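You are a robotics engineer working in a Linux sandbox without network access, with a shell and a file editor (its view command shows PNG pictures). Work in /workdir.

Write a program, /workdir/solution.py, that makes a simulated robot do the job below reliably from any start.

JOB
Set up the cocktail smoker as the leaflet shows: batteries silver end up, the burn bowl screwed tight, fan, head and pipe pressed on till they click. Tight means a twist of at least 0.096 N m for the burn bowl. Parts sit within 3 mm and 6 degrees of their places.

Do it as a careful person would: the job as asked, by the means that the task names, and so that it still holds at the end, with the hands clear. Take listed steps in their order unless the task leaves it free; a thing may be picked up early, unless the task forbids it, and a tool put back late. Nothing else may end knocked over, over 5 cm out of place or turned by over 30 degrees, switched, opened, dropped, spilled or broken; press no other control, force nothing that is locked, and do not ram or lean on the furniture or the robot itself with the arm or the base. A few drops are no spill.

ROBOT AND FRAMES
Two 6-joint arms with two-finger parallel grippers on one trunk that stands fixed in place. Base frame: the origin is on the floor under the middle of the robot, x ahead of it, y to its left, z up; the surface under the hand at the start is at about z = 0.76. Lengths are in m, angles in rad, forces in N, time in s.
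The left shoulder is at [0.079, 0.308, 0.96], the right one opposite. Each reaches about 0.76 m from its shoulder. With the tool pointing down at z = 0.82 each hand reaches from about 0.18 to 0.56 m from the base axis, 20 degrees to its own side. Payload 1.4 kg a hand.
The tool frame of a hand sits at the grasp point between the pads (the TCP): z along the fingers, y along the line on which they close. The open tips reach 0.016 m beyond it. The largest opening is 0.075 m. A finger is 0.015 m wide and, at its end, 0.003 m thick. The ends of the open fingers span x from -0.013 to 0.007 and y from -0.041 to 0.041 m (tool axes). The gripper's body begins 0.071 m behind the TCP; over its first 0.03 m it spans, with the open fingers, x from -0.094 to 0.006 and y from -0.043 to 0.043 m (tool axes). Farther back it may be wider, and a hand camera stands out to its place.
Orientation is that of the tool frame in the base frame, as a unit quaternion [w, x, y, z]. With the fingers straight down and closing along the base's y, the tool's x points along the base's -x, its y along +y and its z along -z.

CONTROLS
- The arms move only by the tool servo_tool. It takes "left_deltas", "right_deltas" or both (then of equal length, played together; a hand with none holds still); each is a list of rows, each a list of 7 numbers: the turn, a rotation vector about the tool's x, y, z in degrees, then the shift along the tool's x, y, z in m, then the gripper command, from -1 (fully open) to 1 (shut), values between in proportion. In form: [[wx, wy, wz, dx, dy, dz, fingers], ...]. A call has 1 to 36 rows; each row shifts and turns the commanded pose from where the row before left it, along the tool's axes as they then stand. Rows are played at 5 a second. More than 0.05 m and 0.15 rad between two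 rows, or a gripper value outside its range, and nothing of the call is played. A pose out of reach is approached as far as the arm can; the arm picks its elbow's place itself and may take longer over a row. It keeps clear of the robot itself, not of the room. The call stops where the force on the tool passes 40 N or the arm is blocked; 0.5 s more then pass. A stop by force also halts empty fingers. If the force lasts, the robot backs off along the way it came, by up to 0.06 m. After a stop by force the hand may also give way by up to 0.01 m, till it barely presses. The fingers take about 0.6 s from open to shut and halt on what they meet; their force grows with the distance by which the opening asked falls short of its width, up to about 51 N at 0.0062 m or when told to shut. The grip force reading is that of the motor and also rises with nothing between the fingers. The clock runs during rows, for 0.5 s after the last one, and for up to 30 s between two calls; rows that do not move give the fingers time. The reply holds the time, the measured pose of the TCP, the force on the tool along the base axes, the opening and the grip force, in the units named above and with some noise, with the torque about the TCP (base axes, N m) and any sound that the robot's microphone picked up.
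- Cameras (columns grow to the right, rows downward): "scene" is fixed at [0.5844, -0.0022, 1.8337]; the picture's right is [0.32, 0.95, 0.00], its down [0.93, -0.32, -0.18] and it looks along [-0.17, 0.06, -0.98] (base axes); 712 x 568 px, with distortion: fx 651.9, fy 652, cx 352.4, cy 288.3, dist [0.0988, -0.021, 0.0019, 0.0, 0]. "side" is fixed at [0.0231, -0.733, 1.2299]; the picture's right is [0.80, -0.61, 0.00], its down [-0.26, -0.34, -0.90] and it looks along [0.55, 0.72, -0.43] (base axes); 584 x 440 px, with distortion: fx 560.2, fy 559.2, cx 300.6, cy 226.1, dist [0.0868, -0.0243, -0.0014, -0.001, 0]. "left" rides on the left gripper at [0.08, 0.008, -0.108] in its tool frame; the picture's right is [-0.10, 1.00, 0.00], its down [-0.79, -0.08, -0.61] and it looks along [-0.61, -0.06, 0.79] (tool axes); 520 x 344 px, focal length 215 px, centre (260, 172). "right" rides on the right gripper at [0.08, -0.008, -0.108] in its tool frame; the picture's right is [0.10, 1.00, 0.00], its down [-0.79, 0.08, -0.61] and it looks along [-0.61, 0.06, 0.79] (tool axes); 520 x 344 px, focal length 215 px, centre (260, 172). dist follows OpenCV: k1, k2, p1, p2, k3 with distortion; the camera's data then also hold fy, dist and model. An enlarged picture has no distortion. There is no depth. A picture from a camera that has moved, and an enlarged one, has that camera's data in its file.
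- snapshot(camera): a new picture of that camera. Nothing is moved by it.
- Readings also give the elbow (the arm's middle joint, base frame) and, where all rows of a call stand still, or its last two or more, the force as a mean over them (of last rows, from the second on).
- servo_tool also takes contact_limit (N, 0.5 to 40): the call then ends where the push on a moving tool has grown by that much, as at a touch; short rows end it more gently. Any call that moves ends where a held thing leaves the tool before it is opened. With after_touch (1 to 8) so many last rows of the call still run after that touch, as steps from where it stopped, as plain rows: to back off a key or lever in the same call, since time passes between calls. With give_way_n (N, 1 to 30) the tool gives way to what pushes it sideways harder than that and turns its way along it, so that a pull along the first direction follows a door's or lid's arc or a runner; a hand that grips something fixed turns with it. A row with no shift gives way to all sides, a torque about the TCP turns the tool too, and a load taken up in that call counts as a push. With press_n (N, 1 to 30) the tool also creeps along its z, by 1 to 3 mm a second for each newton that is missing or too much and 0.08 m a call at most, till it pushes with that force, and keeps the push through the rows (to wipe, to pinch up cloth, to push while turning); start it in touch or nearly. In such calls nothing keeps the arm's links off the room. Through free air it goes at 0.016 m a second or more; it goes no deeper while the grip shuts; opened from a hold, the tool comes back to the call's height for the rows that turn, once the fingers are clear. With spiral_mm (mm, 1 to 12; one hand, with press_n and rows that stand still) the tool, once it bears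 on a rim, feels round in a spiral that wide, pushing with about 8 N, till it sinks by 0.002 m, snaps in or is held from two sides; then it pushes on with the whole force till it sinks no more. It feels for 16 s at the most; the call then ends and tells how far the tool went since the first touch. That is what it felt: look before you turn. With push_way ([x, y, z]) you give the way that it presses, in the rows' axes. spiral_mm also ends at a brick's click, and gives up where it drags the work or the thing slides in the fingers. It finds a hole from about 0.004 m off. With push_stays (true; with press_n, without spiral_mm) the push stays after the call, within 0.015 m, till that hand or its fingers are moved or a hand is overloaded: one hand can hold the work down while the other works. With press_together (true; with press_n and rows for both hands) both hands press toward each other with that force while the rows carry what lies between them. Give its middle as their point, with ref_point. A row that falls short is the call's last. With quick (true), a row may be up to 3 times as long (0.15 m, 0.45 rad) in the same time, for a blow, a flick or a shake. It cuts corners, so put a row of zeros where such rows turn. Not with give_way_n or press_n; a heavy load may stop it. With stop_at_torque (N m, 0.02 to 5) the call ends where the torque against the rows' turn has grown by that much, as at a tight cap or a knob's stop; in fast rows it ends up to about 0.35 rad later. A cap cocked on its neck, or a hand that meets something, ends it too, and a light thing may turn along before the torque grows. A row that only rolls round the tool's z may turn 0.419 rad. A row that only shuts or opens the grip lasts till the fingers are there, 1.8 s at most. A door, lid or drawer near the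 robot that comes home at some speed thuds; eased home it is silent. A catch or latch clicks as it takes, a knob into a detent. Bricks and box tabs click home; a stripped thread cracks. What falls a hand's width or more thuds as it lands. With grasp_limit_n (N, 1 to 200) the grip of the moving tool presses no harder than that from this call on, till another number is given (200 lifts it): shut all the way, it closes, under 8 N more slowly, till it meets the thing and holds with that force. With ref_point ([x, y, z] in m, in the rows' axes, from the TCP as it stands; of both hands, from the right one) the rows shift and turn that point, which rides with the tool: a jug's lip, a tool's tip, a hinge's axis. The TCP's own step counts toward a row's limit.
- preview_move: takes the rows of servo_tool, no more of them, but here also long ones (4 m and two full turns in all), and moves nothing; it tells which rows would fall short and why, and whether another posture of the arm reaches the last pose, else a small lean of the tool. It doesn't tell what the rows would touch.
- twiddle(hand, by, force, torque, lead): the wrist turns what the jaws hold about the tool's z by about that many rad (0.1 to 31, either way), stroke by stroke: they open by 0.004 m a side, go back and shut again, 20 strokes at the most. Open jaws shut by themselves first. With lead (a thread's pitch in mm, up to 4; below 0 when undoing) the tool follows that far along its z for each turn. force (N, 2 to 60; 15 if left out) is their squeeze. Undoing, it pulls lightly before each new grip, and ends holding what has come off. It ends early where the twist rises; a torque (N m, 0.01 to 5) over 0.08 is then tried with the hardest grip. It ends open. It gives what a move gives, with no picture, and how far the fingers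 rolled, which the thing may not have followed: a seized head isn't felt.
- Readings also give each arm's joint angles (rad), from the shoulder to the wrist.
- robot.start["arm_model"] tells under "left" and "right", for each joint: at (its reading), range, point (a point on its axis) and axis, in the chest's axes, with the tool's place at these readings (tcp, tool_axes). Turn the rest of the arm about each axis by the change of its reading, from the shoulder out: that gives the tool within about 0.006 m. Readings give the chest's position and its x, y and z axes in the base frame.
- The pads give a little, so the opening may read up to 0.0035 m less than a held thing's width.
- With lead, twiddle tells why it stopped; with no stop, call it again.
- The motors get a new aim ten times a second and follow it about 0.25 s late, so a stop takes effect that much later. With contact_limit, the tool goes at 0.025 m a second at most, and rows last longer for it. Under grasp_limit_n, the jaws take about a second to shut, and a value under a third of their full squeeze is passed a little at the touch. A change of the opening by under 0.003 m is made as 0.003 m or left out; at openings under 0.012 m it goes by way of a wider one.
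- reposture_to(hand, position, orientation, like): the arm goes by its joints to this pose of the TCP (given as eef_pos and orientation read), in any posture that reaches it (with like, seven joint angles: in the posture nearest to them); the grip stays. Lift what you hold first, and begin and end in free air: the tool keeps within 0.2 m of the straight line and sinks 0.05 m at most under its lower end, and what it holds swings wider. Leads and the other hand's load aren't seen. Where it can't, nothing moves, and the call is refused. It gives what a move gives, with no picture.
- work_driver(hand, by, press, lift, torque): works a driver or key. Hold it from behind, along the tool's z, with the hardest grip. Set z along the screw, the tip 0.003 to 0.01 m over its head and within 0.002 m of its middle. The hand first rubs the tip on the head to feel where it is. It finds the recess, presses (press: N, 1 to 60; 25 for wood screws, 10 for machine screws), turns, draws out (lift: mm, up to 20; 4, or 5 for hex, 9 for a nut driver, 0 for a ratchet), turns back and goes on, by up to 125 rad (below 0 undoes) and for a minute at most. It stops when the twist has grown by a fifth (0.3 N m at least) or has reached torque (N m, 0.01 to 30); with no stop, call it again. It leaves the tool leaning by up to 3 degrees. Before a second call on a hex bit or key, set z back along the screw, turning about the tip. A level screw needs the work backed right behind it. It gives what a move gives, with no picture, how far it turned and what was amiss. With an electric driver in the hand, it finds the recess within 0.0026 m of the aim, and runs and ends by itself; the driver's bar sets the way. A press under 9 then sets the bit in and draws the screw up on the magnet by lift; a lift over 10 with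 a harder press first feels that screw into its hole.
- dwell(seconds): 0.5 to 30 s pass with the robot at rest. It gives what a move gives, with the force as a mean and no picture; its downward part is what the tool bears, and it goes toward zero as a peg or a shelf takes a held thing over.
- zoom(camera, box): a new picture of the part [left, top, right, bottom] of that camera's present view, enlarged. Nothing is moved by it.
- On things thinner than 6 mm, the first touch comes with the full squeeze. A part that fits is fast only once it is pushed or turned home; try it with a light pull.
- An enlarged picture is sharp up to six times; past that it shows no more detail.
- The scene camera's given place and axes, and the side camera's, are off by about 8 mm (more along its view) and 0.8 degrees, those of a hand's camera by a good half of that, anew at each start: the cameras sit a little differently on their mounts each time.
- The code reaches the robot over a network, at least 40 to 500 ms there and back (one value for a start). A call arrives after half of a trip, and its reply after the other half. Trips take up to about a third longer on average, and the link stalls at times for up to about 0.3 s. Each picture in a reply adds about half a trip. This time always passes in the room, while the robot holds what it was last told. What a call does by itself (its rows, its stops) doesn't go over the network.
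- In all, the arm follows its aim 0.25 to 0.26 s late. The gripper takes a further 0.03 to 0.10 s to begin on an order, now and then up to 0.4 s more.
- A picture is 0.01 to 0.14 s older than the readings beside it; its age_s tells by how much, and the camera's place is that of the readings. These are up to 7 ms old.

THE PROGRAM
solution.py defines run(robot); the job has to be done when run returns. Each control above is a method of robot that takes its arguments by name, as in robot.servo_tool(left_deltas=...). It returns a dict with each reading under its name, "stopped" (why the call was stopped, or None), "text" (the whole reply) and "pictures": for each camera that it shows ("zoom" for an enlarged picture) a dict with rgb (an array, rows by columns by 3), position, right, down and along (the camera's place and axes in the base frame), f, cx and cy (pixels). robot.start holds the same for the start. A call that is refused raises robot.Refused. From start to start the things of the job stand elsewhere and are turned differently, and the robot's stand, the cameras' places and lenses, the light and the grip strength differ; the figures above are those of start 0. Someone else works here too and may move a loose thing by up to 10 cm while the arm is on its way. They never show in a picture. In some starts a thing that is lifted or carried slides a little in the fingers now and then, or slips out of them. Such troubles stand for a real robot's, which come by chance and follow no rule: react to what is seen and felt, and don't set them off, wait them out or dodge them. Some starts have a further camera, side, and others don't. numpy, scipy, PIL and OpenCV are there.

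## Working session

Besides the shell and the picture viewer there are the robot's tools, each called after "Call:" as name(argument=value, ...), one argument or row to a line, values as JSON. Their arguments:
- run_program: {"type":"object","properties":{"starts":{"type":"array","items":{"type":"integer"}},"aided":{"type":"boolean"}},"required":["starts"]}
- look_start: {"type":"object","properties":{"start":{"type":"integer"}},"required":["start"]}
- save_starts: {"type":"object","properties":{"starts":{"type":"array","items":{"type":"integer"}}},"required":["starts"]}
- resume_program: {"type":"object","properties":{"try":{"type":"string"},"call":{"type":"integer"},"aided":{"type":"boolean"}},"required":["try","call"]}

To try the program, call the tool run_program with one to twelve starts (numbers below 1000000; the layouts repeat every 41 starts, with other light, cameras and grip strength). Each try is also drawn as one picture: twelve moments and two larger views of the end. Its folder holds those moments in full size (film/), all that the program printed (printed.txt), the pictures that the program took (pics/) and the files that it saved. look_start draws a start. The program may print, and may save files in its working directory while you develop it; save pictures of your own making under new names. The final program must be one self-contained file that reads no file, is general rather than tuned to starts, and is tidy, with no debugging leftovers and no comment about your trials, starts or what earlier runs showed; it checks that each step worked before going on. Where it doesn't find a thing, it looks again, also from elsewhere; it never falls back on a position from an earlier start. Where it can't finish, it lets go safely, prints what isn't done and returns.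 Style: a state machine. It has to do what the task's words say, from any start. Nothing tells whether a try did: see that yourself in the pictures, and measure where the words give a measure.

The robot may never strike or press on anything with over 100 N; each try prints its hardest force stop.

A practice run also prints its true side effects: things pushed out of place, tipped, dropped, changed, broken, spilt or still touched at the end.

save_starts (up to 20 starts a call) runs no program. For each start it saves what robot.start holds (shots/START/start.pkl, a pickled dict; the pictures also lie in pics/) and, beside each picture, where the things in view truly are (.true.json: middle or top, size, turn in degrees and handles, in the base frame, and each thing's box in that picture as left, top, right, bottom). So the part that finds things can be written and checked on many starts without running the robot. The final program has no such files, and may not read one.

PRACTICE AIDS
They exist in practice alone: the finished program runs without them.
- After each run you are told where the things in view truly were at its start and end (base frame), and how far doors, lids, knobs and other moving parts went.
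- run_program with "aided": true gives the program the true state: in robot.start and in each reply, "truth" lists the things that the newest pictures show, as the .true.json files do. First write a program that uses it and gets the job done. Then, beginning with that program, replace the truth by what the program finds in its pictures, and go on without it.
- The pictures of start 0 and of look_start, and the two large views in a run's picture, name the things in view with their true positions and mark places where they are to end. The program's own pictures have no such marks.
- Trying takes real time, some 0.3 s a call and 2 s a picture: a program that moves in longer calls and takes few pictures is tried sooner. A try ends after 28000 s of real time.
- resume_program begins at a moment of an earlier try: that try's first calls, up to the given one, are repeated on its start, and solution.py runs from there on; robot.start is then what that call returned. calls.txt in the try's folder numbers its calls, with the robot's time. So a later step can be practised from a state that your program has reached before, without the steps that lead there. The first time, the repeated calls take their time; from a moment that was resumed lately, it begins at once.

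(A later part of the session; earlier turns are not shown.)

Call:
run_program(
  starts=[43,18,44,45,47,50],
)

```text
start 43: the program ran to its end; ended at 1132 s after 717 calls; force stops 0; side effects: none; picture: runs/038_start43/film.png
truly, at the start (base frame, m): battery middle [0.518, -0.104, 0.799], turned -74.0 degrees; battery middle [0.532, -0.154, 0.799], turned -74.0 degrees; oak pellet middle [0.546, -0.204, 0.789], turned -74.0 degrees; rocks glass middle [0.337, 0.311, 0.792], turned -90.0 degrees; ice ball middle [0.464, 0.449, 0.783], turned -121.0 degrees; smoke dome middle [0.519, 0.323, 0.825], turned -80.0 degrees; fan wheel middle [0.385, -0.079, 0.767], turned -57.0 degrees; smoker head middle [0.421, -0.212, 0.782], turned -61.0 degrees; burn bowl middle [0.484, -0.287, 0.773], turned -99.0 degrees; smoke pipe middle [0.637, -0.21, 0.815], turned 88.0 degrees; smoker board middle [0.519, 0.107, 0.806], turned -85.0 degrees; top left island unit drawer middle [0.031, -0.714, 0.783], slid to 0.0 (shut 0.0, open 0.475); hibiscus bottle middle [0.577, -0.619, 0.793], turned 8.0 degrees; parts holder middle [0.532, -0.154, 0.774], turned -74.0 degrees
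truly, at the end (base frame, m): battery middle [0.535, 0.045, 0.829], turned -46.0 degrees; battery middle [0.514, 0.043, 0.829], turned -56.0 degrees; oak pellet middle [0.527, 0.006, 0.89], turned -54.0 degrees; rocks glass middle [0.515, 0.168, 0.812], turned -104.0 degrees; ice ball middle [0.513, 0.168, 0.81], turned -165.0 degrees; smoke dome middle [0.514, 0.169, 0.845], turned -94.0 degrees; fan wheel middle [0.527, 0.013, 0.849], turned -67.0 degrees; smoker head middle [0.526, 0.025, 0.857], turned -85.0 degrees; burn bowl middle [0.527, 0.007, 0.876], turned 106.0 degrees; smoke pipe middle [0.519, 0.108, 0.904], turned -85.0 degrees; saucer middle [0.276, -0.767, 0.93], turned -175.0 degrees; shot glass middle [0.093, -0.792, 0.95], turned -175.0 degrees; ice mould middle [0.464, 0.449, 0.765], turned -121.0 degrees; top left island unit drawer middle [0.031, -0.714, 0.783], slid to 0.0 (shut 0.0, open 0.475)
truly, parts that move: top left island unit drawer slides from 0 (shut) to 475 (open) mm: 0 at the start, 0 to 0 on the way, 0 at the end
The smoker is set up.

start 18: the program ran to its end; ended at 1147 s after 735 calls; force stops 0; side effects: none; picture: runs/038_start18/film.png
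truly, at the start (base frame, m): battery middle [0.528, -0.202, 0.799], turned -91.0 degrees; battery middle [0.527, -0.254, 0.799], turned -91.0 degrees; oak pellet middle [0.526, -0.306, 0.789], turned -91.0 degrees; rocks glass middle [0.425, 0.272, 0.792], turned -69.0 degrees; ice ball middle [0.538, 0.237, 0.783], turned -54.0 degrees; smoke dome middle [0.584, 0.362, 0.825], turned -83.0 degrees; fan wheel middle [0.451, -0.134, 0.767], turned -103.0 degrees; smoker head middle [0.438, -0.286, 0.782], turned -120.0 degrees; burn bowl middle [0.352, -0.275, 0.773], turned -99.0 degrees; smoke pipe middle [0.627, -0.298, 0.815], turned 80.0 degrees; parts holder middle [0.527, -0.254, 0.774], turned -91.0 degrees; smoker board middle [0.521, 0.042, 0.806], turned -89.0 degrees; parts holder middle [0.627, -0.298, 0.791], turned -100.0 degrees; ice mould middle [0.538, 0.237, 0.765], turned -54.0 degrees; leaflet middle [0.699, 0.048, 0.905], turned -88.0 degrees
truly, at the end (base frame, m): battery middle [0.533, -0.02, 0.829], turned -49.0 degrees; battery middle [0.512, -0.021, 0.829], turned -70.0 degrees; oak pellet middle [0.524, -0.058, 0.89], turned -55.0 degrees; rocks glass middle [0.52, 0.104, 0.812], turned -98.0 degrees; ice ball middle [0.52, 0.103, 0.81], turned -62.0 degrees; smoke dome middle [0.52, 0.104, 0.845], turned -101.0 degrees; fan wheel middle [0.523, -0.052, 0.849], turned -106.0 degrees; smoker head middle [0.523, -0.04, 0.857], turned -88.0 degrees; burn bowl middle [0.523, -0.058, 0.876], turned 130.0 degrees; smoke pipe middle [0.522, 0.044, 0.904], turned -89.0 degrees; saucer middle [0.225, -0.814, 0.93], turned -179.0 degrees; shot glass middle [0.04, -0.828, 0.95], turned -179.0 degrees
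The smoker is set up.

start 44: the program ran to its end; ended at 1121 s after 713 calls; force stops 0; side effects: none; picture: runs/038_start44/film.png
truly, at the start (base frame, m): battery middle [0.531, -0.216, 0.799], turned -80.0 degrees; battery middle [0.54, -0.268, 0.799], turned -80.0 degrees; oak pellet middle [0.549, -0.319, 0.789], turned -80.0 degrees; rocks glass middle [0.4, 0.235, 0.792], turned -108.0 degrees; ice ball middle [0.485, 0.312, 0.783], turned -88.0 degrees; smoke dome middle [0.651, 0.309, 0.825], turned -68.0 degrees; fan wheel middle [0.412, -0.186, 0.767], turned -111.0 degrees; smoker head middle [0.414, -0.325, 0.782], turned -93.0 degrees; burn bowl middle [0.506, -0.39, 0.773], turned -108.0 degrees; smoke pipe middle [0.709, -0.353, 0.815], turned 101.0 degrees; saucer middle [0.152, -0.828, 0.93], turned 175.0 degrees; smoker board middle [0.538, -0.008, 0.806], turned -95.0 degrees; hibiscus bottle middle [0.473, -0.734, 0.793], turned -2.0 degrees; ice mould middle [0.485, 0.312, 0.765], turned -88.0 degrees; top left island unit drawer middle [-0.081, -0.736, 0.783], slid to 0.0 (shut 0.0, open 0.475); leaflet middle [0.704, -0.022, 0.905], turned -94.0 degrees
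truly, at the end (base frame, m): battery middle [0.542, -0.073, 0.829], turned -56.0 degrees; battery middle [0.522, -0.071, 0.829], turned -75.0 degrees; oak pellet middle [0.528, -0.109, 0.89], turned -65.0 degrees; rocks glass middle [0.543, 0.053, 0.812], turned -130.0 degrees; ice ball middle [0.547, 0.052, 0.81], turned -121.0 degrees; smoke dome middle [0.543, 0.053, 0.845], turned -90.0 degrees; fan wheel middle [0.529, -0.103, 0.849], turned -72.0 degrees; smoker head middle [0.53, -0.091, 0.857], turned -95.0 degrees; burn bowl middle [0.529, -0.109, 0.876], turned 111.0 degrees; smoke pipe middle [0.538, -0.008, 0.905], turned -95.0 degrees; saucer middle [0.152, -0.828, 0.93], turned 175.0 degrees; ice mould middle [0.485, 0.312, 0.765], turned -88.0 degrees
truly, parts that move: top left island unit drawer slides from 0 (shut) to 475 (open) mm: 0 at the start, 0 to 0 on the way, 0 at the end
The smoker is set up.

start 45: the program ran to its end; ended at 574 s after 466 calls; force stops 0; side effects: none; picture: runs/038_start45/film.png
truly, at the start (base frame, m): battery middle [0.529, -0.101, 0.799], turned -87.0 degrees; battery middle [0.532, -0.153, 0.799], turned -87.0 degrees; oak pellet middle [0.535, -0.205, 0.789], turned -87.0 degrees; rocks glass middle [0.355, 0.265, 0.792], turned -88.0 degrees; ice ball middle [0.36, 0.401, 0.783], turned -88.0 degrees; smoke dome middle [0.55, 0.388, 0.825], turned -66.0 degrees; fan wheel middle [0.418, -0.115, 0.767], turned -49.0 degrees; smoker head middle [0.46, -0.233, 0.782], turned -87.0 degrees; burn bowl middle [0.408, -0.302, 0.773], turned -88.0 degrees; smoke pipe middle [0.622, -0.246, 0.815], turned 86.0 degrees; saucer middle [0.233, -0.778, 0.93], turned -179.0 degrees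; smoker board middle [0.528, 0.08, 0.806], turned -89.0 degrees; hibiscus bottle middle [0.542, -0.648, 0.793], turned 4.0 degrees; top left island unit drawer middle [-0.008, -0.711, 0.783], slid to 0.0 (shut 0.0, open 0.475); parts holder middle [0.532, -0.153, 0.774], turned -87.0 degrees; ice mould middle [0.36, 0.401, 0.765], turned -88.0 degrees
truly, at the end (base frame, m): battery middle [0.539, 0.017, 0.829], turned -72.0 degrees; battery middle [0.519, 0.016, 0.829], turned -89.0 degrees; oak pellet middle [0.534, -0.204, 0.789], turned -86.0 degrees; rocks glass middle [0.355, 0.265, 0.792], turned -88.0 degrees; ice ball middle [0.36, 0.401, 0.783], turned -88.0 degrees; smoke dome middle [0.55, 0.388, 0.825], turned -66.0 degrees; fan wheel middle [0.53, -0.014, 0.849], turned -72.0 degrees; smoker head middle [0.446, -0.093, 0.793], turned 31.0 degrees; burn bowl middle [0.408, -0.302, 0.773], turned -88.0 degrees; smoke pipe middle [0.622, -0.246, 0.815], turned 86.0 degrees; ice mould middle [0.36, 0.401, 0.765], turned -88.0 degrees; saucer middle [0.233, -0.778, 0.93], turned -179.0 degrees; shot glass middle [0.049, -0.792, 0.95], turned -179.0 degrees
truly, parts that move: top left island unit drawer slides from 0 (shut) to 475 (open) mm: 0 at the start, 0 to 0 on the way, 0 at the end
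Not done: head, bowl, pellet, glass, ice, dome, pipe

start 47: the program ran to its end; ended at 1148 s after 762 calls; force stops 0; side effects: none; picture: runs/038_start47/film.png
truly, at the start (base frame, m): battery middle [0.54, -0.213, 0.799], turned -104.0 degrees; battery middle [0.528, -0.263, 0.799], turned -104.0 degrees; oak pellet middle [0.515, -0.314, 0.789], turned -104.0 degrees; rocks glass middle [0.392, 0.179, 0.792], turned -124.0 degrees; ice ball middle [0.444, 0.276, 0.783], turned -106.0 degrees; smoke dome middle [0.573, 0.319, 0.825], turned -113.0 degrees; fan wheel middle [0.412, -0.068, 0.767], turned -80.0 degrees; smoker head middle [0.389, -0.259, 0.782], turned -88.0 degrees; burn bowl middle [0.35, -0.329, 0.773], turned -81.0 degrees; smoke pipe middle [0.644, -0.307, 0.815], turned 101.0 degrees; ice mould middle [0.444, 0.276, 0.765], turned -106.0 degrees; parts holder middle [0.528, -0.263, 0.774], turned -104.0 degrees; parts holder middle [0.644, -0.308, 0.791], turned -79.0 degrees; smoker board middle [0.539, 0.034, 0.806], turned -92.0 degrees
truly, at the end (base frame, m): battery middle [0.547, -0.029, 0.829], turned -74.0 degrees; battery middle [0.527, -0.029, 0.829], turned -93.0 degrees; oak pellet middle [0.536, -0.066, 0.89], turned -62.0 degrees; rocks glass middle [0.541, 0.096, 0.812], turned -148.0 degrees; ice ball middle [0.542, 0.095, 0.81], turned -129.0 degrees; smoke dome middle [0.54, 0.096, 0.845], turned -132.0 degrees; fan wheel middle [0.535, -0.06, 0.849], turned -110.0 degrees; smoker head middle [0.536, -0.048, 0.857], turned -92.0 degrees; burn bowl middle [0.535, -0.066, 0.876], turned 126.0 degrees; smoke pipe middle [0.538, 0.036, 0.904], turned -91.0 degrees; saucer middle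 [0.194, -0.804, 0.93], turned 178.0 degrees; ice mould middle [0.444, 0.277, 0.765], turned -106.0 degrees
The smoker is set up.

start 50: the program ran to its end; ended at 1015 s after 712 calls; force stops 0; side effects: none; picture: runs/038_start50/film.png
truly, at the start (base frame, m): battery middle [0.57, -0.206, 0.799], turned -110.0 degrees; battery middle [0.553, -0.255, 0.799], turned -110.0 degrees; oak pellet middle [0.535, -0.304, 0.789], turned -110.0 degrees; rocks glass middle [0.469, 0.262, 0.792], turned -103.0 degrees; ice ball middle [0.472, 0.405, 0.783], turned -60.0 degrees; smoke dome middle [0.624, 0.361, 0.825], turned -103.0 degrees; fan wheel middle [0.493, -0.117, 0.767], turned -100.0 degrees; smoker head middle [0.43, -0.214, 0.782], turned -114.0 degrees; burn bowl middle [0.45, -0.308, 0.773], turned -104.0 degrees; smoke pipe middle [0.698, -0.267, 0.815], turned 102.0 degrees; parts holder middle [0.553, -0.255, 0.774], turned -110.0 degrees; smoker board middle [0.536, 0.07, 0.806], turned -89.0 degrees; parts holder middle [0.698, -0.267, 0.791], turned -78.0 degrees
truly, at the end (base frame, m): battery middle [0.547, 0.006, 0.829], turned -71.0 degrees; battery middle [0.526, 0.006, 0.829], turned -92.0 degrees; oak pellet middle [0.536, -0.031, 0.89], turned -83.0 degrees; rocks glass middle [0.535, 0.131, 0.812], turned -122.0 degrees; ice ball middle [0.536, 0.131, 0.81], turned -91.0 degrees; smoke dome middle [0.534, 0.131, 0.845], turned -125.0 degrees; fan wheel middle [0.537, -0.025, 0.849], turned -68.0 degrees; smoker head middle [0.537, -0.013, 0.857], turned -90.0 degrees; burn bowl middle [0.537, -0.031, 0.876], turned 116.0 degrees; smoke pipe middle [0.535, 0.071, 0.904], turned -88.0 degrees; saucer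 middle [0.235, -0.785, 0.93], turned -179.0 degrees; ice mould middle [0.472, 0.405, 0.765], turned -60.0 degrees
The smoker is set up.
```

```bash
cd /workdir && python tools/sum.py 038_start45 038_start43 038_start18 038_start44 038_start47 038_start50 | cut -c1-900
```

```text
# 038_start45
  'first battery' t0 FIND@0 calibrate FIND@64 a@93 (right 5.3 (23 35) (41 35))  0.81 0.84 g c align x3 0.83/2(-0.1 -0.1 37.9) i p r check 0.76/2(0.5 -0.2 -0.3)
  'second battery' t180 a@147 (right 5.4 (23 30) (21 30))  0.85 0.87 g c align x2 0.84/2(0.3 -0.3 39.6) i p r check 0.73/2(0.7 -0.2 -0.3)
  'fan' t232 a@190 (right 4.4 (42 30) (20 30))  0.88 0.80 g c align x2 0.65/2(0.3 -0.1 16.1) i p !['heard: snap'] r check 0.80/2(-0.1 -0.2 -1.1)
  'head' t291 a@235 (right 5.0 (23 35) (21 35))  0.47 a@237 (right 22.6 (-87 45) (91 45))  0.54 0.52 0.53 g c align B:right/0.11/0.25 MOVED[0.6 1.0 3.6|8.5 8.2 -3.2] MOVED[1.8 0.6 -10.7|11.5 11.7 -5.1] x2 0.34/1(9.0 11.1 23.5) c align B:right/0.11/0.28 MOVED[-2.6 1.0 -9.5|1.9 -6.5 -2.9] MOVED[-4.2 1.2 -10.1|2.6 -5.0 -3.3] x2 0.43/1(5.9 -5.1 24.3) PUT_DOWN@274 a@280 (left 5.1 (-90 30) (-19 30))  0.34 LOST@283 FIND@283 FIND@373 GIVE_UP@464 FINISH@464 B:
# 038_start43
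  'first battery' t0 FIND@0 calibrate FIND@64 a@93 (right 5.3 (16 35) (45 35))  0.80 0.84 g c align x3 0.79/2(-0.0 0.5 41.0) i p r check 0.77/2(0.7 -0.1 -0.4)
  'second battery' t197 a@144 (right 5.5 (16 35) (35 35))  0.84 0.83 g c align x4 0.82/2(-0.1 0.1 40.5) i p r check 0.77/2(0.6 -0.2 -0.6)
  'fan' t291 a@210 (right 4.3 (35 30) (25 30))  0.90 0.83 g c align x2 0.70/2(0.2 0.4 16.5) i p !['heard: snap'] r check 0.86/2(-0.1 -0.2 -1.2)
  'head' t356 a@256 (right 5.5 (60 35) (35 35))  0.87 0.87 0.84 g c align x3 0.71/2(0.5 0.3 12.4) i 0.67/2(0.2 0.3 4.2) p r check 0.68/2(0.3 -0.0 1.3) POKE@320 !['heard: snap'] check 0.72/2(0.4 -0.1 -0.3)
  'bowl' t464 a@340 (right 3.3 (10 35) (35 35))  0.89 0.88 g c align x3 0.75/2(-0.1 0.0 16.8) i thread 0.75/2(0.3 0.5 3.4) sssssssss T T T r check 0.73/2(0.1 -0.2 0.0)
  'pellet' t716 a@451 (right 4.6 (16 35) (35 35))  0.90 0.92 g c align x3 0.86/2(0.6 0.2 19.9) i p r check 0.87/2(0.3 -0.6 0.3)
  'glass' t791 a@504 (left 1.3 (-0 10) (-15 10))  0.85 0.87 g c align x2 0.66/2(-0.3 -0.3 12.5) i r check 0.64/2(-0.1 -0.4 -0.3)
  'ice' t855 a@550 (left 1.8 (30 10) (-15 10))  0.92 0.91 g c align x3 0.80/2(-0.3 -0.1 7.0) i r check 0.72/2(-0.3 -1.4 -38.9)
  'dome' t913 a@595 (left 2.0 (0 20) (-15 20))  0.80 0.77 g c align x3 0.71/2(0.0 -0.3 14.4) i r check 0.73/2(-0.7 -1.3 -0.0)
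  'pipe' t978 a@643 (right 17.5 (15 61) (5 40)) (relay ([19.   -3.21 79.33]) (-119 67)) 0.82 0.75 0.78 g hand_over 0.82 0.84 c align x3 0.78/2(-0.9 -0.2 24.1) i p !['heard: snap'] r check 0.73/2(-0.5 1.0 -0.3)
   t1119 FINISH@715 B:
# 038_start18
  'first battery' t0 FIND@0 calibrate FIND@64 a@83 (right 4.7 (-1 30) (42 30))  0.81 0.84 g c align x2 0.82/2(-0.6 -0.4 38.5) i p r check 0.74/2(0.2 -0.2 -0.3)
  'second battery' t181 a@130 (right 5.2 (-1 30) (22 30))  0.84 0.86 g c align MOVED[3.1 -0.2 -0.2|1.1 1.5 1.4] x3 0.82/2(-0.1 0.1 39.1) i p r check 0.75/2(0.7 -0.0 -0.5)
  'fan' t256 a@186 (right 3.8 (26 25) (22 25))  0.86 0.80 g c align x3 0.69/2(0.1 -0.3 17.5) i p !['heard: snap'] r check 0.82/2(-0.1 -0.1 -1.2)
  'head' t328 a@240 (right 4.5 (1 30) (32 30))  0.76 0.76 0.78 g c align x2 0.68/2(-0.3 -0.5 12.9) i 0.64/2(-0.1 0.4 4.2) align x2 0.65/2(-0.1 -0.5 14.1) i 0.62/2(-0.0 0.4 3.9) p !['heard: snap'] r check 0.68/2(0.1 0.1 -0.1)
  'bowl' t407 a@316 (right 2.9 (-10 30) (32 30))  0.84 0.83 g c align x2 0.62/2(-0.1 0.1 15.8) i thread 0.74/2(-0.0 0.8 3.4) sssssssss T T T r check 0.79/2(0.2 0.2 -0.2)
  'pellet' t616 a@413 (right 4.2 (-1 30) (32 30))  0.92 0.96 g c align x3 0.81/2(0.5 0.4 20.7) i p r check 0.87/2(0.4 0.5 0.2)
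  'glass' t681 a@464 (left 2.2 (-0 15) (-18 15))  0.86 0.87 g c LOST@476 FIND@477 a@488 (left 2.2 (-0 15) (-18 15))  0.88 0.86 g c align x3 0.65/2(-0.4 -0.6 12.1) i r check 0.67/2(-0.3 -0.6 -0.4)
  'ice' t794 a@538 (left 2.6 (-10 20) (-18 20))  0.94 0.94 g c align x3 0.89/2(-0.0 0.3 6.5) i r check 0.74/2(0.6 0.6 -39.0)
  'dome' t847 a@584 (left 2.9 (-0 30) (-18 30))  0.82 0.76 g c align x3 0.70/2(-0.3 -0.2 13.6) i r check 0.68/2(0.1 -0.7 -0.5)
  'pipe' t907 a@631 (right 14.6 (19 33) (2 40)) (relay ([19.   -3.21 79.33]) (1 67)) 0.79 0.81 0.88 g hand_over !["left hand out of reach, approached as far as the arm can:  BACK_OFF@645 !["left hand out of reach, approached as far as the arm can:  !['the left forearm leant on something, up to 6 N'] FIND@647 !['the left forearm leant on something, up to 6 N'] !['the left forearm leant on something, up to 5 N'] hand_over !["left hand out of reach, approached as far as the arm can:  BACK_OFF@660 !["left hand out of reach, approached as far as the arm can:  !['the left forearm leant on something, up to 7 N'] PUT_DOWN@662 !['the left forearm leant on something, up to 7 N'] a@668 (left 10.8 (-20 30) (2 50)) (relay ([35.   -3.83 78.71]) (75 69)) 0.84 0.83 0.81 g hand_over 0.81 0.81 c align MOVED[-0.9 0.3 -0.7|-1.1 0.3 -4.5] x2 0.79/2(0.2 0.2 25.7) i p !['heard: snap'] r check 0.73/2(-0.2 -0.8 
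   t1134 FINISH@733 B:
# 038_start44
  'first battery' t0 FIND@0 calibrate FIND@64 a@93 (right 4.6 (13 30) (39 30))  0.82 0.77 g c align x3 0.83/2(0.1 -0.1 38.7) i p r check 0.81/2(0.7 -0.4 -0.3)
  'second battery' t193 a@146 (right 4.8 (13 25) (18 25))  0.86 0.85 g c align x3 0.83/2(0.1 -0.0 40.4) i p r check 0.79/2(0.2 0.2 -0.5)
  'fan' t267 a@202 (right 3.8 (21 25) (59 25))  0.90 0.83 g c align x2 0.72/2(0.5 0.3 17.4) i p !['heard: snap'] r check 0.82/2(-0.4 0.2 -0.9)
  'head' t334 a@250 (right 4.6 (21 30) (19 30))  0.89 0.89 0.89 g c align x2 0.62/2(0.5 0.2 14.0) i 0.61/2(0.3 0.1 4.6) p !['heard: snap'] r check 0.74/2(0.1 -0.1 -1.3)
  'bowl' t399 a@305 (right 2.4 (-10 25) (28 25))  0.87 0.83 g c align x3 0.75/2(0.4 0.5 16.5) i thread 0.78/2(0.1 0.3 3.2) sssss T ssss T T T r check 0.69/2(-0.2 0.3 0.1)
  'pellet' t626 a@414 (right 4.1 (13 25) (28 25))  0.92 0.93 g c align x3 0.83/2(0.0 -0.3 21.5) i p r check 0.90/2(-0.6 -0.7 0.3)
  'glass' t693 a@466 (left 2.6 (-0 20) (-22 20))  0.87 0.89 g c align MOVED[0.6 0.1 0.1|0.4 1.7 4.4] x3 0.65/2(-0.1 -0.2 14.2) i r check 0.74/2(0.2 -0.6 -0.3)
  'ice' t768 a@519 (left 3.1 (10 25) (-22 25))  0.91 0.91 g c align x3 0.82/2(0.3 0.8 8.2) i r check 0.67/2(0.3 4.2 -38.7)
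  'dome' t832 a@568 (left 3.3 (0 35) (-22 35))  0.82 0.79 g c align x2 0.67/2(0.2 0.6 16.2) i r check 0.72/2(-1.1 -0.3 -0.0)
  'pipe' t889 a@609 (right 11.6 (-5 52) (-1 50)) (relay ([19.   -3.83 78.71]) (-60 50)) 0.78 0.88 0.89 g hand_over 0.82 0.78 hand_over 0.86 0.30 PUT_DOWN@635 a@641 (right 11.3 (80 15) (-1 40)) (relay ([19.   -3.21 79.33]) (-70 67)) 0.81 0.81 0.81 g hand_over 0.89 0.84 c align x3 0.72/2(-0.2 -0.2 24.7) i p !['heard: snap'] r check 0.73/2(-0.5 0.5 -0.5)
   t1108 FINISH@711 B:
# 038_start47
  'first battery' t0 FIND@0 calibrate FIND@64 a@93 (right 4.7 (6 30) (38 30))  0.84 0.86 g c align unsettled x5 0.79/2(2.7 2.0 41.0) i p r check 0.74/2(-0.3 0.2 -0.2)
  'second battery' t215 a@170 (right 5.2 (6 30) (18 30))  0.83 0.87 g c align x4 0.85/2(0.5 -0.6 39.3) i p r check 0.75/2(0.4 0.4 -0.2)
  'fan' t316 a@238 (right 3.9 (48 25) (18 25))  0.90 0.82 g c align x3 0.67/2(0.0 0.2 17.0) i p !['heard: snap'] r check 0.75/2(-0.2 -0.1 -1.1)
  'head' t389 a@291 (right 4.5 (22 30) (17 30))  0.89 0.89 0.91 g c align x3 0.66/2(0.7 -0.3 14.4) i 0.65/2(0.2 0.5 4.1) align x2 0.69/2(0.3 -0.2 12.0) i p !['heard: snap'] r check 0.72/2(0.4 -0.3 -0.4)
  'bowl' t486 a@371 (right 2.6 (0 25) (28 25))  0.88 0.84 g c align x3 0.68/2(-0.7 -0.4 15.8) i thread 0.82/2(-0.0 0.7 3.3) sssssssss T T T r check 0.68/2(-0.8 0.8 -0.6)
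  'pellet' t713 a@477 (right 4.2 (-14 30) (27 30))  0.93 0.94 g c align x3 0.79/2(-0.3 0.4 22.5) i p r check 0.78/2(-0.1 0.4 -0.1)
  'glass' t788 a@531 (left 2.4 (-0 20) (-22 20))  0.84 0.84 g c align x2 0.69/2(-0.2 0.4 14.3) i r check 0.67/2(0.0 -0.7 -0.3)
  'ice' t842 a@572 (left 3.1 (-0 25) (-23 25))  0.92 0.92 g c align x3 0.85/2(0.4 -0.3 8.1) i r check 0.72/2(0.0 0.2 -39.2)
  'dome' t910 a@622 (left 3.2 (0 30) (-22 30))  0.81 0.75 g c align unsettled x5 0.69/2(1.4 1.1 17.3) i r check 0.67/2(0.2 -0.9 -0.1)
  'pipe' t1015 a@695 (right 11.0 (-8 52) (-2 50)) (relay ([19.   -3.83 78.71]) (-60 50)) 0.88 0.85 0.86 g hand_over 0.83 0.81 c align x2 0.77/2(0.4 -0.7 25.2) i p !['heard: snap'] r check 0.78/2(0.6 1.5 -2.0)
   t1134 FINISH@760 B:
# 038_start50
  'first battery' t0 FIND@0 calibrate FIND@64 a@93 (right 5.3 (-1 35) (40 35))  0.83 0.88 g c align x3 0.84/2(0.1 -0.1 39.7) i p r check 0.69/2(0.1 0.3 -0.3)
  'second battery' t170 a@145 (right 5.2 (-1 30) (20 30))  0.82 0.83 g c align x3 0.85/2(0.3 -0.2 38.2) i p r check 0.73/2(0.8 -0.3 -0.2)
  'fan' t225 a@194 (right 4.2 (27 30) (60 30))  0.91 0.84 g c align x3 0.74/2(0.3 -0.1 17.2) i p !['heard: snap'] r check 0.71/2(-0.1 -0.0 -1.0)
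  'head' t281 a@243 (right 4.9 (14 35) (40 35))  0.89 0.89 0.91 g c align x3 0.68/2(-0.0 0.7 12.5) i p r check 0.66/2(0.1 -0.1 3.6) POKE@302 !['heard: snap'] check 0.74/2(0.2 -0.1 -1.4)
  'bowl' t398 a@328 (right 2.9 (-10 30) (29 30))  0.87 0.84 g c align x3 0.76/2(0.1 0.3 15.6) i thread 0.70/2(0.3 0.1 3.1) sssssssss T T T r check 0.69/2(-0.2 -0.3 -0.1)
  'pellet' t625 a@436 (right 4.2 (-1 30) (30 30))  0.92 0.87 g c align x3 0.83/2(0.1 -0.3 20.4) i p r check 0.80/2(-0.3 -1.3 -0.1)
  'glass' t682 a@485 (left 2.2 (0 20) (-20 20))  0.88 0.90 g c align x2 0.70/2(0.3 0.6 14.0) i r check 0.74/2(0.3 -0.7 -0.3)
  'ice' t739 a@528 (left 2.6 (10 20) (-20 20))  0.92 0.87 g c align x3 0.87/2(0.2 0.1 5.3) i r check 0.69/2(-0.2 0.7 -39.1)
  'dome' t805 a@579 (left 3.3 (0 35) (-20 35))  0.85 0.81 g c align x5 0.67/2(-0.5 1.0 13.7) i r check 0.73/2(-1.0 0.2 0.0)
  'pipe' t897 a@648 (right 11.1 (-7 61) (-0 40)) (relay ([19.   -3.21 79.33]) (-35 67)) 0.82 0.81 0.90 g hand_over 0.79 0.79 c align MOVED[-0.2 4.3 2.3|-2.1 -4.2 4.6] x2 0.75/2(-0.4 0.1 24.6) i p !['heard: snap'] r check 0.76/2(-0.5 0.0 0.2)
   t1004 FINISH@710 B:
```

View /workdir/runs/038_start45/film.png

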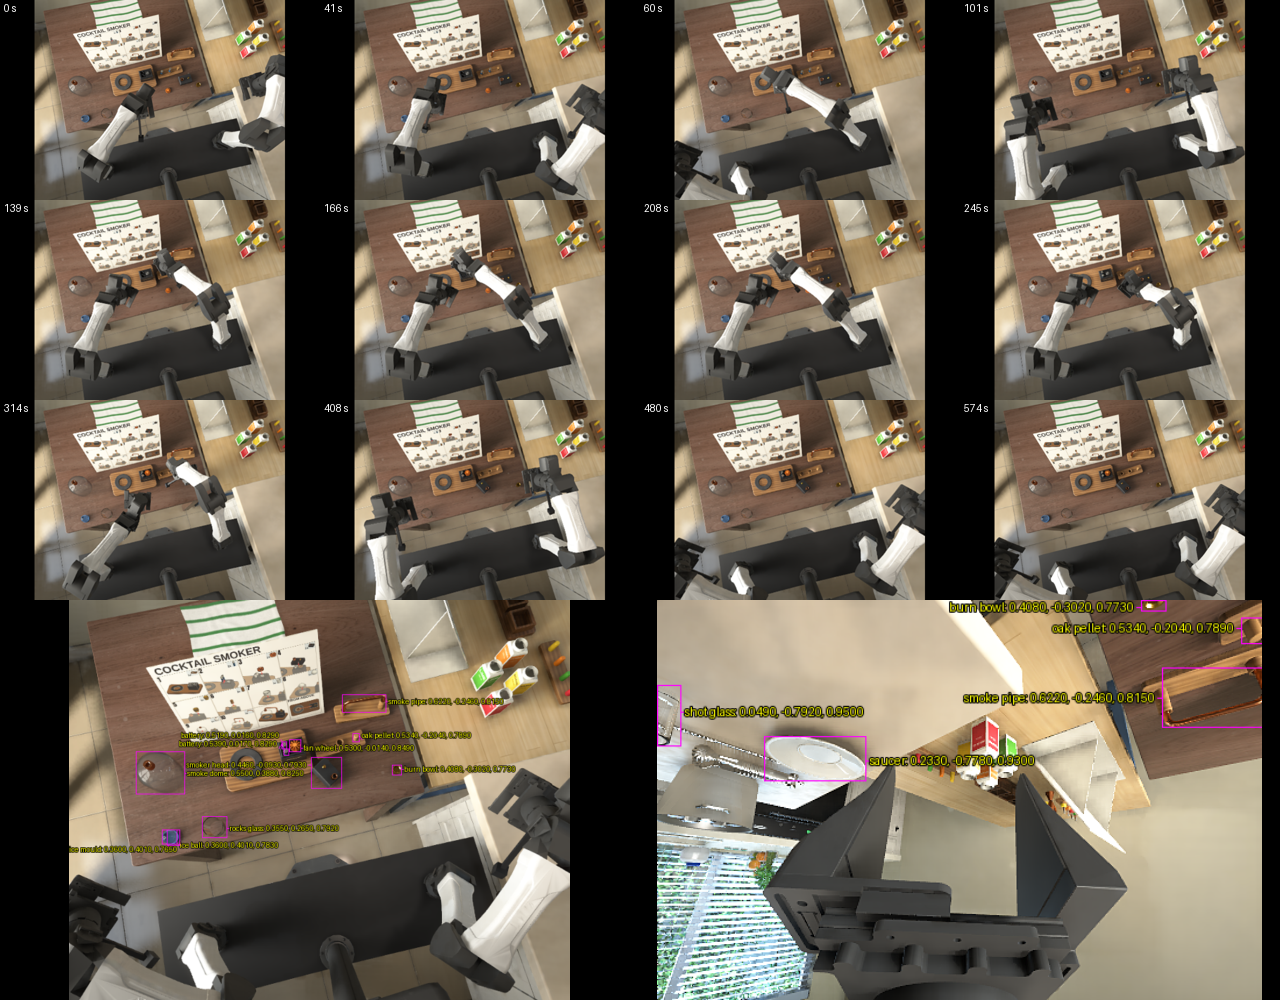

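```bash
cd /workdir && grep -n -E "spot|register" runs/038_start45/log.txt | head -30 | cut -c1-150; awk '/== approach \[.head/{f=1} f' runs/038_start45/log.txt | head -70 | cut -c1-200; cat tmp/v.py; python tmp/v.py 038_start45 'head approach' '[0,1,2,3,4]' 3 520
```

```text
2:  spot Search(span=360, step=6, grain=5, least=0.55) 0.83 373 [529.7   89.06 759.69] -89
3:  register True [0.2 0.3 -0.0 deg | -5.3 3.8 -0.5 mm]
5:  spot Search(span=360, step=8, grain=4, least=0.55) 0.81 392 [ 532.95 -143.14  759.73] -87
6:  spot Search(span=360, step=8, grain=4, least=0.5) 0.76 344 [ 623.4  -237.59  757.66] 86
7:  spot Search(span=360, step=12, grain=3, least=0.55) 0.75 158 [ 461.14 -224.07  759.31] -87
8:  spot Search(span=36, step=12, grain=1.5, least=0.6) 0.88 171 [ 419.21 -105.42  759.96] 23
9:  spot Search(span=1, step=1, grain=1.5, least=0.55) 0.86 108 [ 409.14 -292.37  759.29] 0
10:  spot Search(span=1, step=1, grain=2, least=0.6) 0.91 102 [362.1  410.85 759.34] 0
11:  spot Search(span=1, step=1, grain=3, least=0.53) 0.74 135 [552.21 397.52 759.41] 0
12:  spot Search(span=1, step=1, grain=2, least=0.42) 0.63 139 [356.98 273.87 759.35] -0
16:  spot Search(span=360, step=6, grain=5, least=0.55) 0.84 372 [529.72  89.16 759.82] -89
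17:  register True [0.1 0.4 0.3 deg | 4.5 -8.5 1.3 mm]
19:  spot Search(span=360, step=8, grain=4, least=0.55) 0.80 392 [ 540.73 -158.97  759.82] -87
20:  spot Search(span=360, step=8, grain=4, least=0.5) 0.76 344 [ 630.46 -253.95  757.96] 86
21:  spot Search(span=360, step=12, grain=3, least=0.55) 0.76 158 [ 468.43 -239.48  759.32] -87
22:  spot Search(span=36, step=12, grain=1.5, least=0.6) 0.88 171 [ 427.2  -120.55  759.96] 22
23:  spot Search(span=1, step=1, grain=1.5, least=0.55) 0.86 108 [ 416.03 -307.53  759.37] 0
24:  spot Search(span=1, step=1, grain=2, least=0.6) 0.91 102 [373.17 396.   759.32] -0
25:  spot Search(span=1, step=1, grain=3, least=0.53) 0.74 135 [563.04 381.45 759.58] 0
26:  spot Search(span=1, step=1, grain=2, least=0.42) 0.64 139 [367.31 259.18 759.27] -0
27:  spot Search(span=360, step=12, grain=3, least=0.55) 0.70 161 [ 468.97 -242.23  754.54] -87
28:  spot Search(span=1, step=1, grain=3, least=0.53) 0.36 127 [ 566.89 -108.33  757.42] 0
29:  spot Search(span=1, step=1, grain=2, least=0.42) 0.32 127 [ 536.13 -134.78  773.78] -0
30:  spot Search(span=360, step=12, grain=3, least=0.55) 0.40 166 [516.23 144.57 779.33] -70
31:  spot Search(span=1, step=1, grain=3, least=0.53) 0.67 107 [564.97 387.52 759.78] 0
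143:  spot Search(span=360, step=12, grain=3, least=0.55) 0.44 150 [456.1  -98.31 759.74] 32
144:  spot Search(span=360, step=12, grain=3, least=0.55) 0.48 153 [ 458.3  -100.01  760.78] 17
145:  spot Search(span=360, step=12, grain=3, least=0.55) 0.46 165 [ 454.56 -102.68  759.81] 33
146:  spot Search(span=360, step=12, grain=3, least=0.55) 0.44 96 [ 457.14 -105.97  761.52] 21
147:  spot Search(span=360, step=12, grain=3, least=0.55) 0.45 144 [456.22 -99.71 758.87] 32
== approach ['head'] t 290.7 real 434 call 235
  plan ('right', '5.0', '(23 35)', '(21 35)') None
  locate head 0.47 139 moved [0.2 0.6 -177.0 deg | -2.0 -7.1 -1.0 mm] 1
== approach ['head'] t 297.8 real 441 call 237
  plan ('right', '22.6', '(-87 45)', '(91 45)') None
  locate head 0.54 130 moved [0.7 -0.1 -0.1 deg | -7.8 13.4 0.2 mm] 1
  locate head 0.52 130 moved [0.8 -0.4 -0.5 deg | -7.2 13.3 0.5 mm] 1
  locate head 0.53 139 moved [1.1 -0.7 0.5 deg | -0.4 -0.2 0.5 mm] 1
== grasp ['head'] t 308.7 real 453 call 242
  settle True [ 0.84  0.37 -0.39]
  grip (0, 60) 16.3 51.9
== carry ['head'] t 321.9 real 463 call 248
== align ['head'] t 337.7 real 487 call 250
  board right 0.11 0.25 396 [3.1 15.8 -9.4 deg | -38.5 58.3 50.6 mm] sd [0.52 0.21 0.35]
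  set board [538.37  69.52 763.22] -89.2
  locate head 0.35 125 moved [0.6 1.0 3.6 deg | 8.5 8.2 -3.2 mm] goal [0.6 0.5 3.1 deg | 6.0 7.7 25.4 mm] 1
  locate head 0.34 125 moved [1.8 0.6 -10.7 deg | 11.5 11.7 -5.1 mm] goal [1.9 0.1 -11.2 deg | 9.0 11.1 23.5 mm] 1
== carry ['head'] t 337.7 real 497 call 261
== align ['head'] t 346.4 real 504 call 263
  board right 0.11 0.28 543 [2.6 16.1 -6.6 deg | -44.1 38.4 78.7 mm] sd [0.44 0.13 0.21]
  set board [537.83  71.04 763.89] -89.0
  locate head 0.42 134 moved [-2.6 1.0 -9.5 deg | 1.9 -6.5 -2.9 mm] goal [-2.6 0.4 -9.8 deg | 5.2 -6.6 24.7 mm] 1
  locate head 0.43 130 moved [-4.2 1.2 -10.1 deg | 2.6 -5.0 -3.3 mm] goal [-4.1 0.7 -10.4 deg | 5.9 -5.1 24.3 mm] 1
== put_down ['head'] t 346.4 real 513 call 274
  grip (28,) 27.4 0.1
== approach ['head'] t 371.8 real 545 call 280
  plan ('left', '5.1', '(-90 30)', '(-19 30)') None
  locate head 0.34 161 moved [0.6 3.5 -8.4 deg | 3.4 3.1 4.2 mm] 1
== lost ['head'] t 384.8 real 558 call 283
== find ['head'] t 384.8 real 558 call 283
  spot Search(span=360, step=12, grain=3, least=0.55) 0.44 150 [456.1  -98.31 759.74] 32
  spot Search(span=360, step=12, grain=3, least=0.55) 0.48 153 [ 458.3  -100.01  760.78] 17
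  spot Search(span=360, step=12, grain=3, least=0.55) 0.46 165 [ 454.56 -102.68  759.81] 33
  spot Search(span=360, step=12, grain=3, least=0.55) 0.44 96 [ 457.14 -105.97  761.52] 21
  spot Search(span=360, step=12, grain=3, least=0.55) 0.45 144 [456.22 -99.71 758.87] 32
  spot Search(span=360, step=12, grain=3, least=0.55) 0.32 164 [520.21 154.97 781.03] -82
  spot Search(span=360, step=12, grain=3, least=0.55) 0.31 86 [ 692.26 -187.69  759.73] -17
  spot Search(span=360, step=12, grain=3, least=0.55) 0.38 154 [454.15 -97.11 758.7 ] 22
  spot Search(span=360, step=12, grain=3, least=0.55) 0.45 167 [458.09 -98.73 759.19] 33
== find ['head'] t 466.9 real 684 call 373
  spot Search(span=360, step=12, grain=3, least=0.55) 0.45 150 [456.12 -98.51 759.96] 32
  spot Search(span=360, step=12, grain=3, least=0.55) 0.48 156 [ 458.31 -100.36  761.28] 16
  spot Search(span=360, step=12, grain=3, least=0.55) 0.47 165 [ 454.86 -101.6   758.36] 33
  spot Search(span=360, step=12, grain=3, least=0.55) 0.48 94 [ 457.82 -106.2   761.93] 20
  spot Search(span=360, step=12, grain=3, least=0.55) 0.44 164 [ 455.69 -100.15  759.06] 32
  spot Search(span=360, step=12, grain=3, least=0.55) 0.31 164 [521.06 154.16 779.88] -83
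  spot Search(span=360, step=12, grain=3, least=0.55) 0.30 88 [ 691.56 -187.38  760.62] -15
  spot Search(span=360, step=12, grain=3, least=0.55) 0.39 155 [454.74 -97.47 758.7 ] 20
  spot Search(span=360, step=12, grain=3, least=0.55) 0.42 167 [457.64 -99.67 759.96] 33
== give_up ['head'] t 559.6 real 824 call 464
== finish ['head'] t 559.6 real 824 call 464
end
  first battery[0.0 0.0 0.0 deg | 62.6 10.2 43.7 mm]
  second battery[0.0 0.0 0.0 deg | 62.6 -10.2 43.7 mm]
  fan[0.0 0.0 0.0 deg | 94.0 -0.0 82.0 mm]
  board
  [537.83  71.04 760.  ]
exec(open('/workdir/tools/env.py').read())
run,pat=sys.argv[1:3];sel=eval(sys.argv[3]) if len(sys.argv)>3 else slice(None)
es=[e for e in load(run) if pat in e['tag']]
es=[es[i] for i in sel] if isinstance(sel,(list,tuple)) else es[sel]
show(es,cols=int(sys.argv[4]) if len(sys.argv)>4 else 3,size=int(sys.argv[5]) if len(sys.argv)>5 else 440)
```

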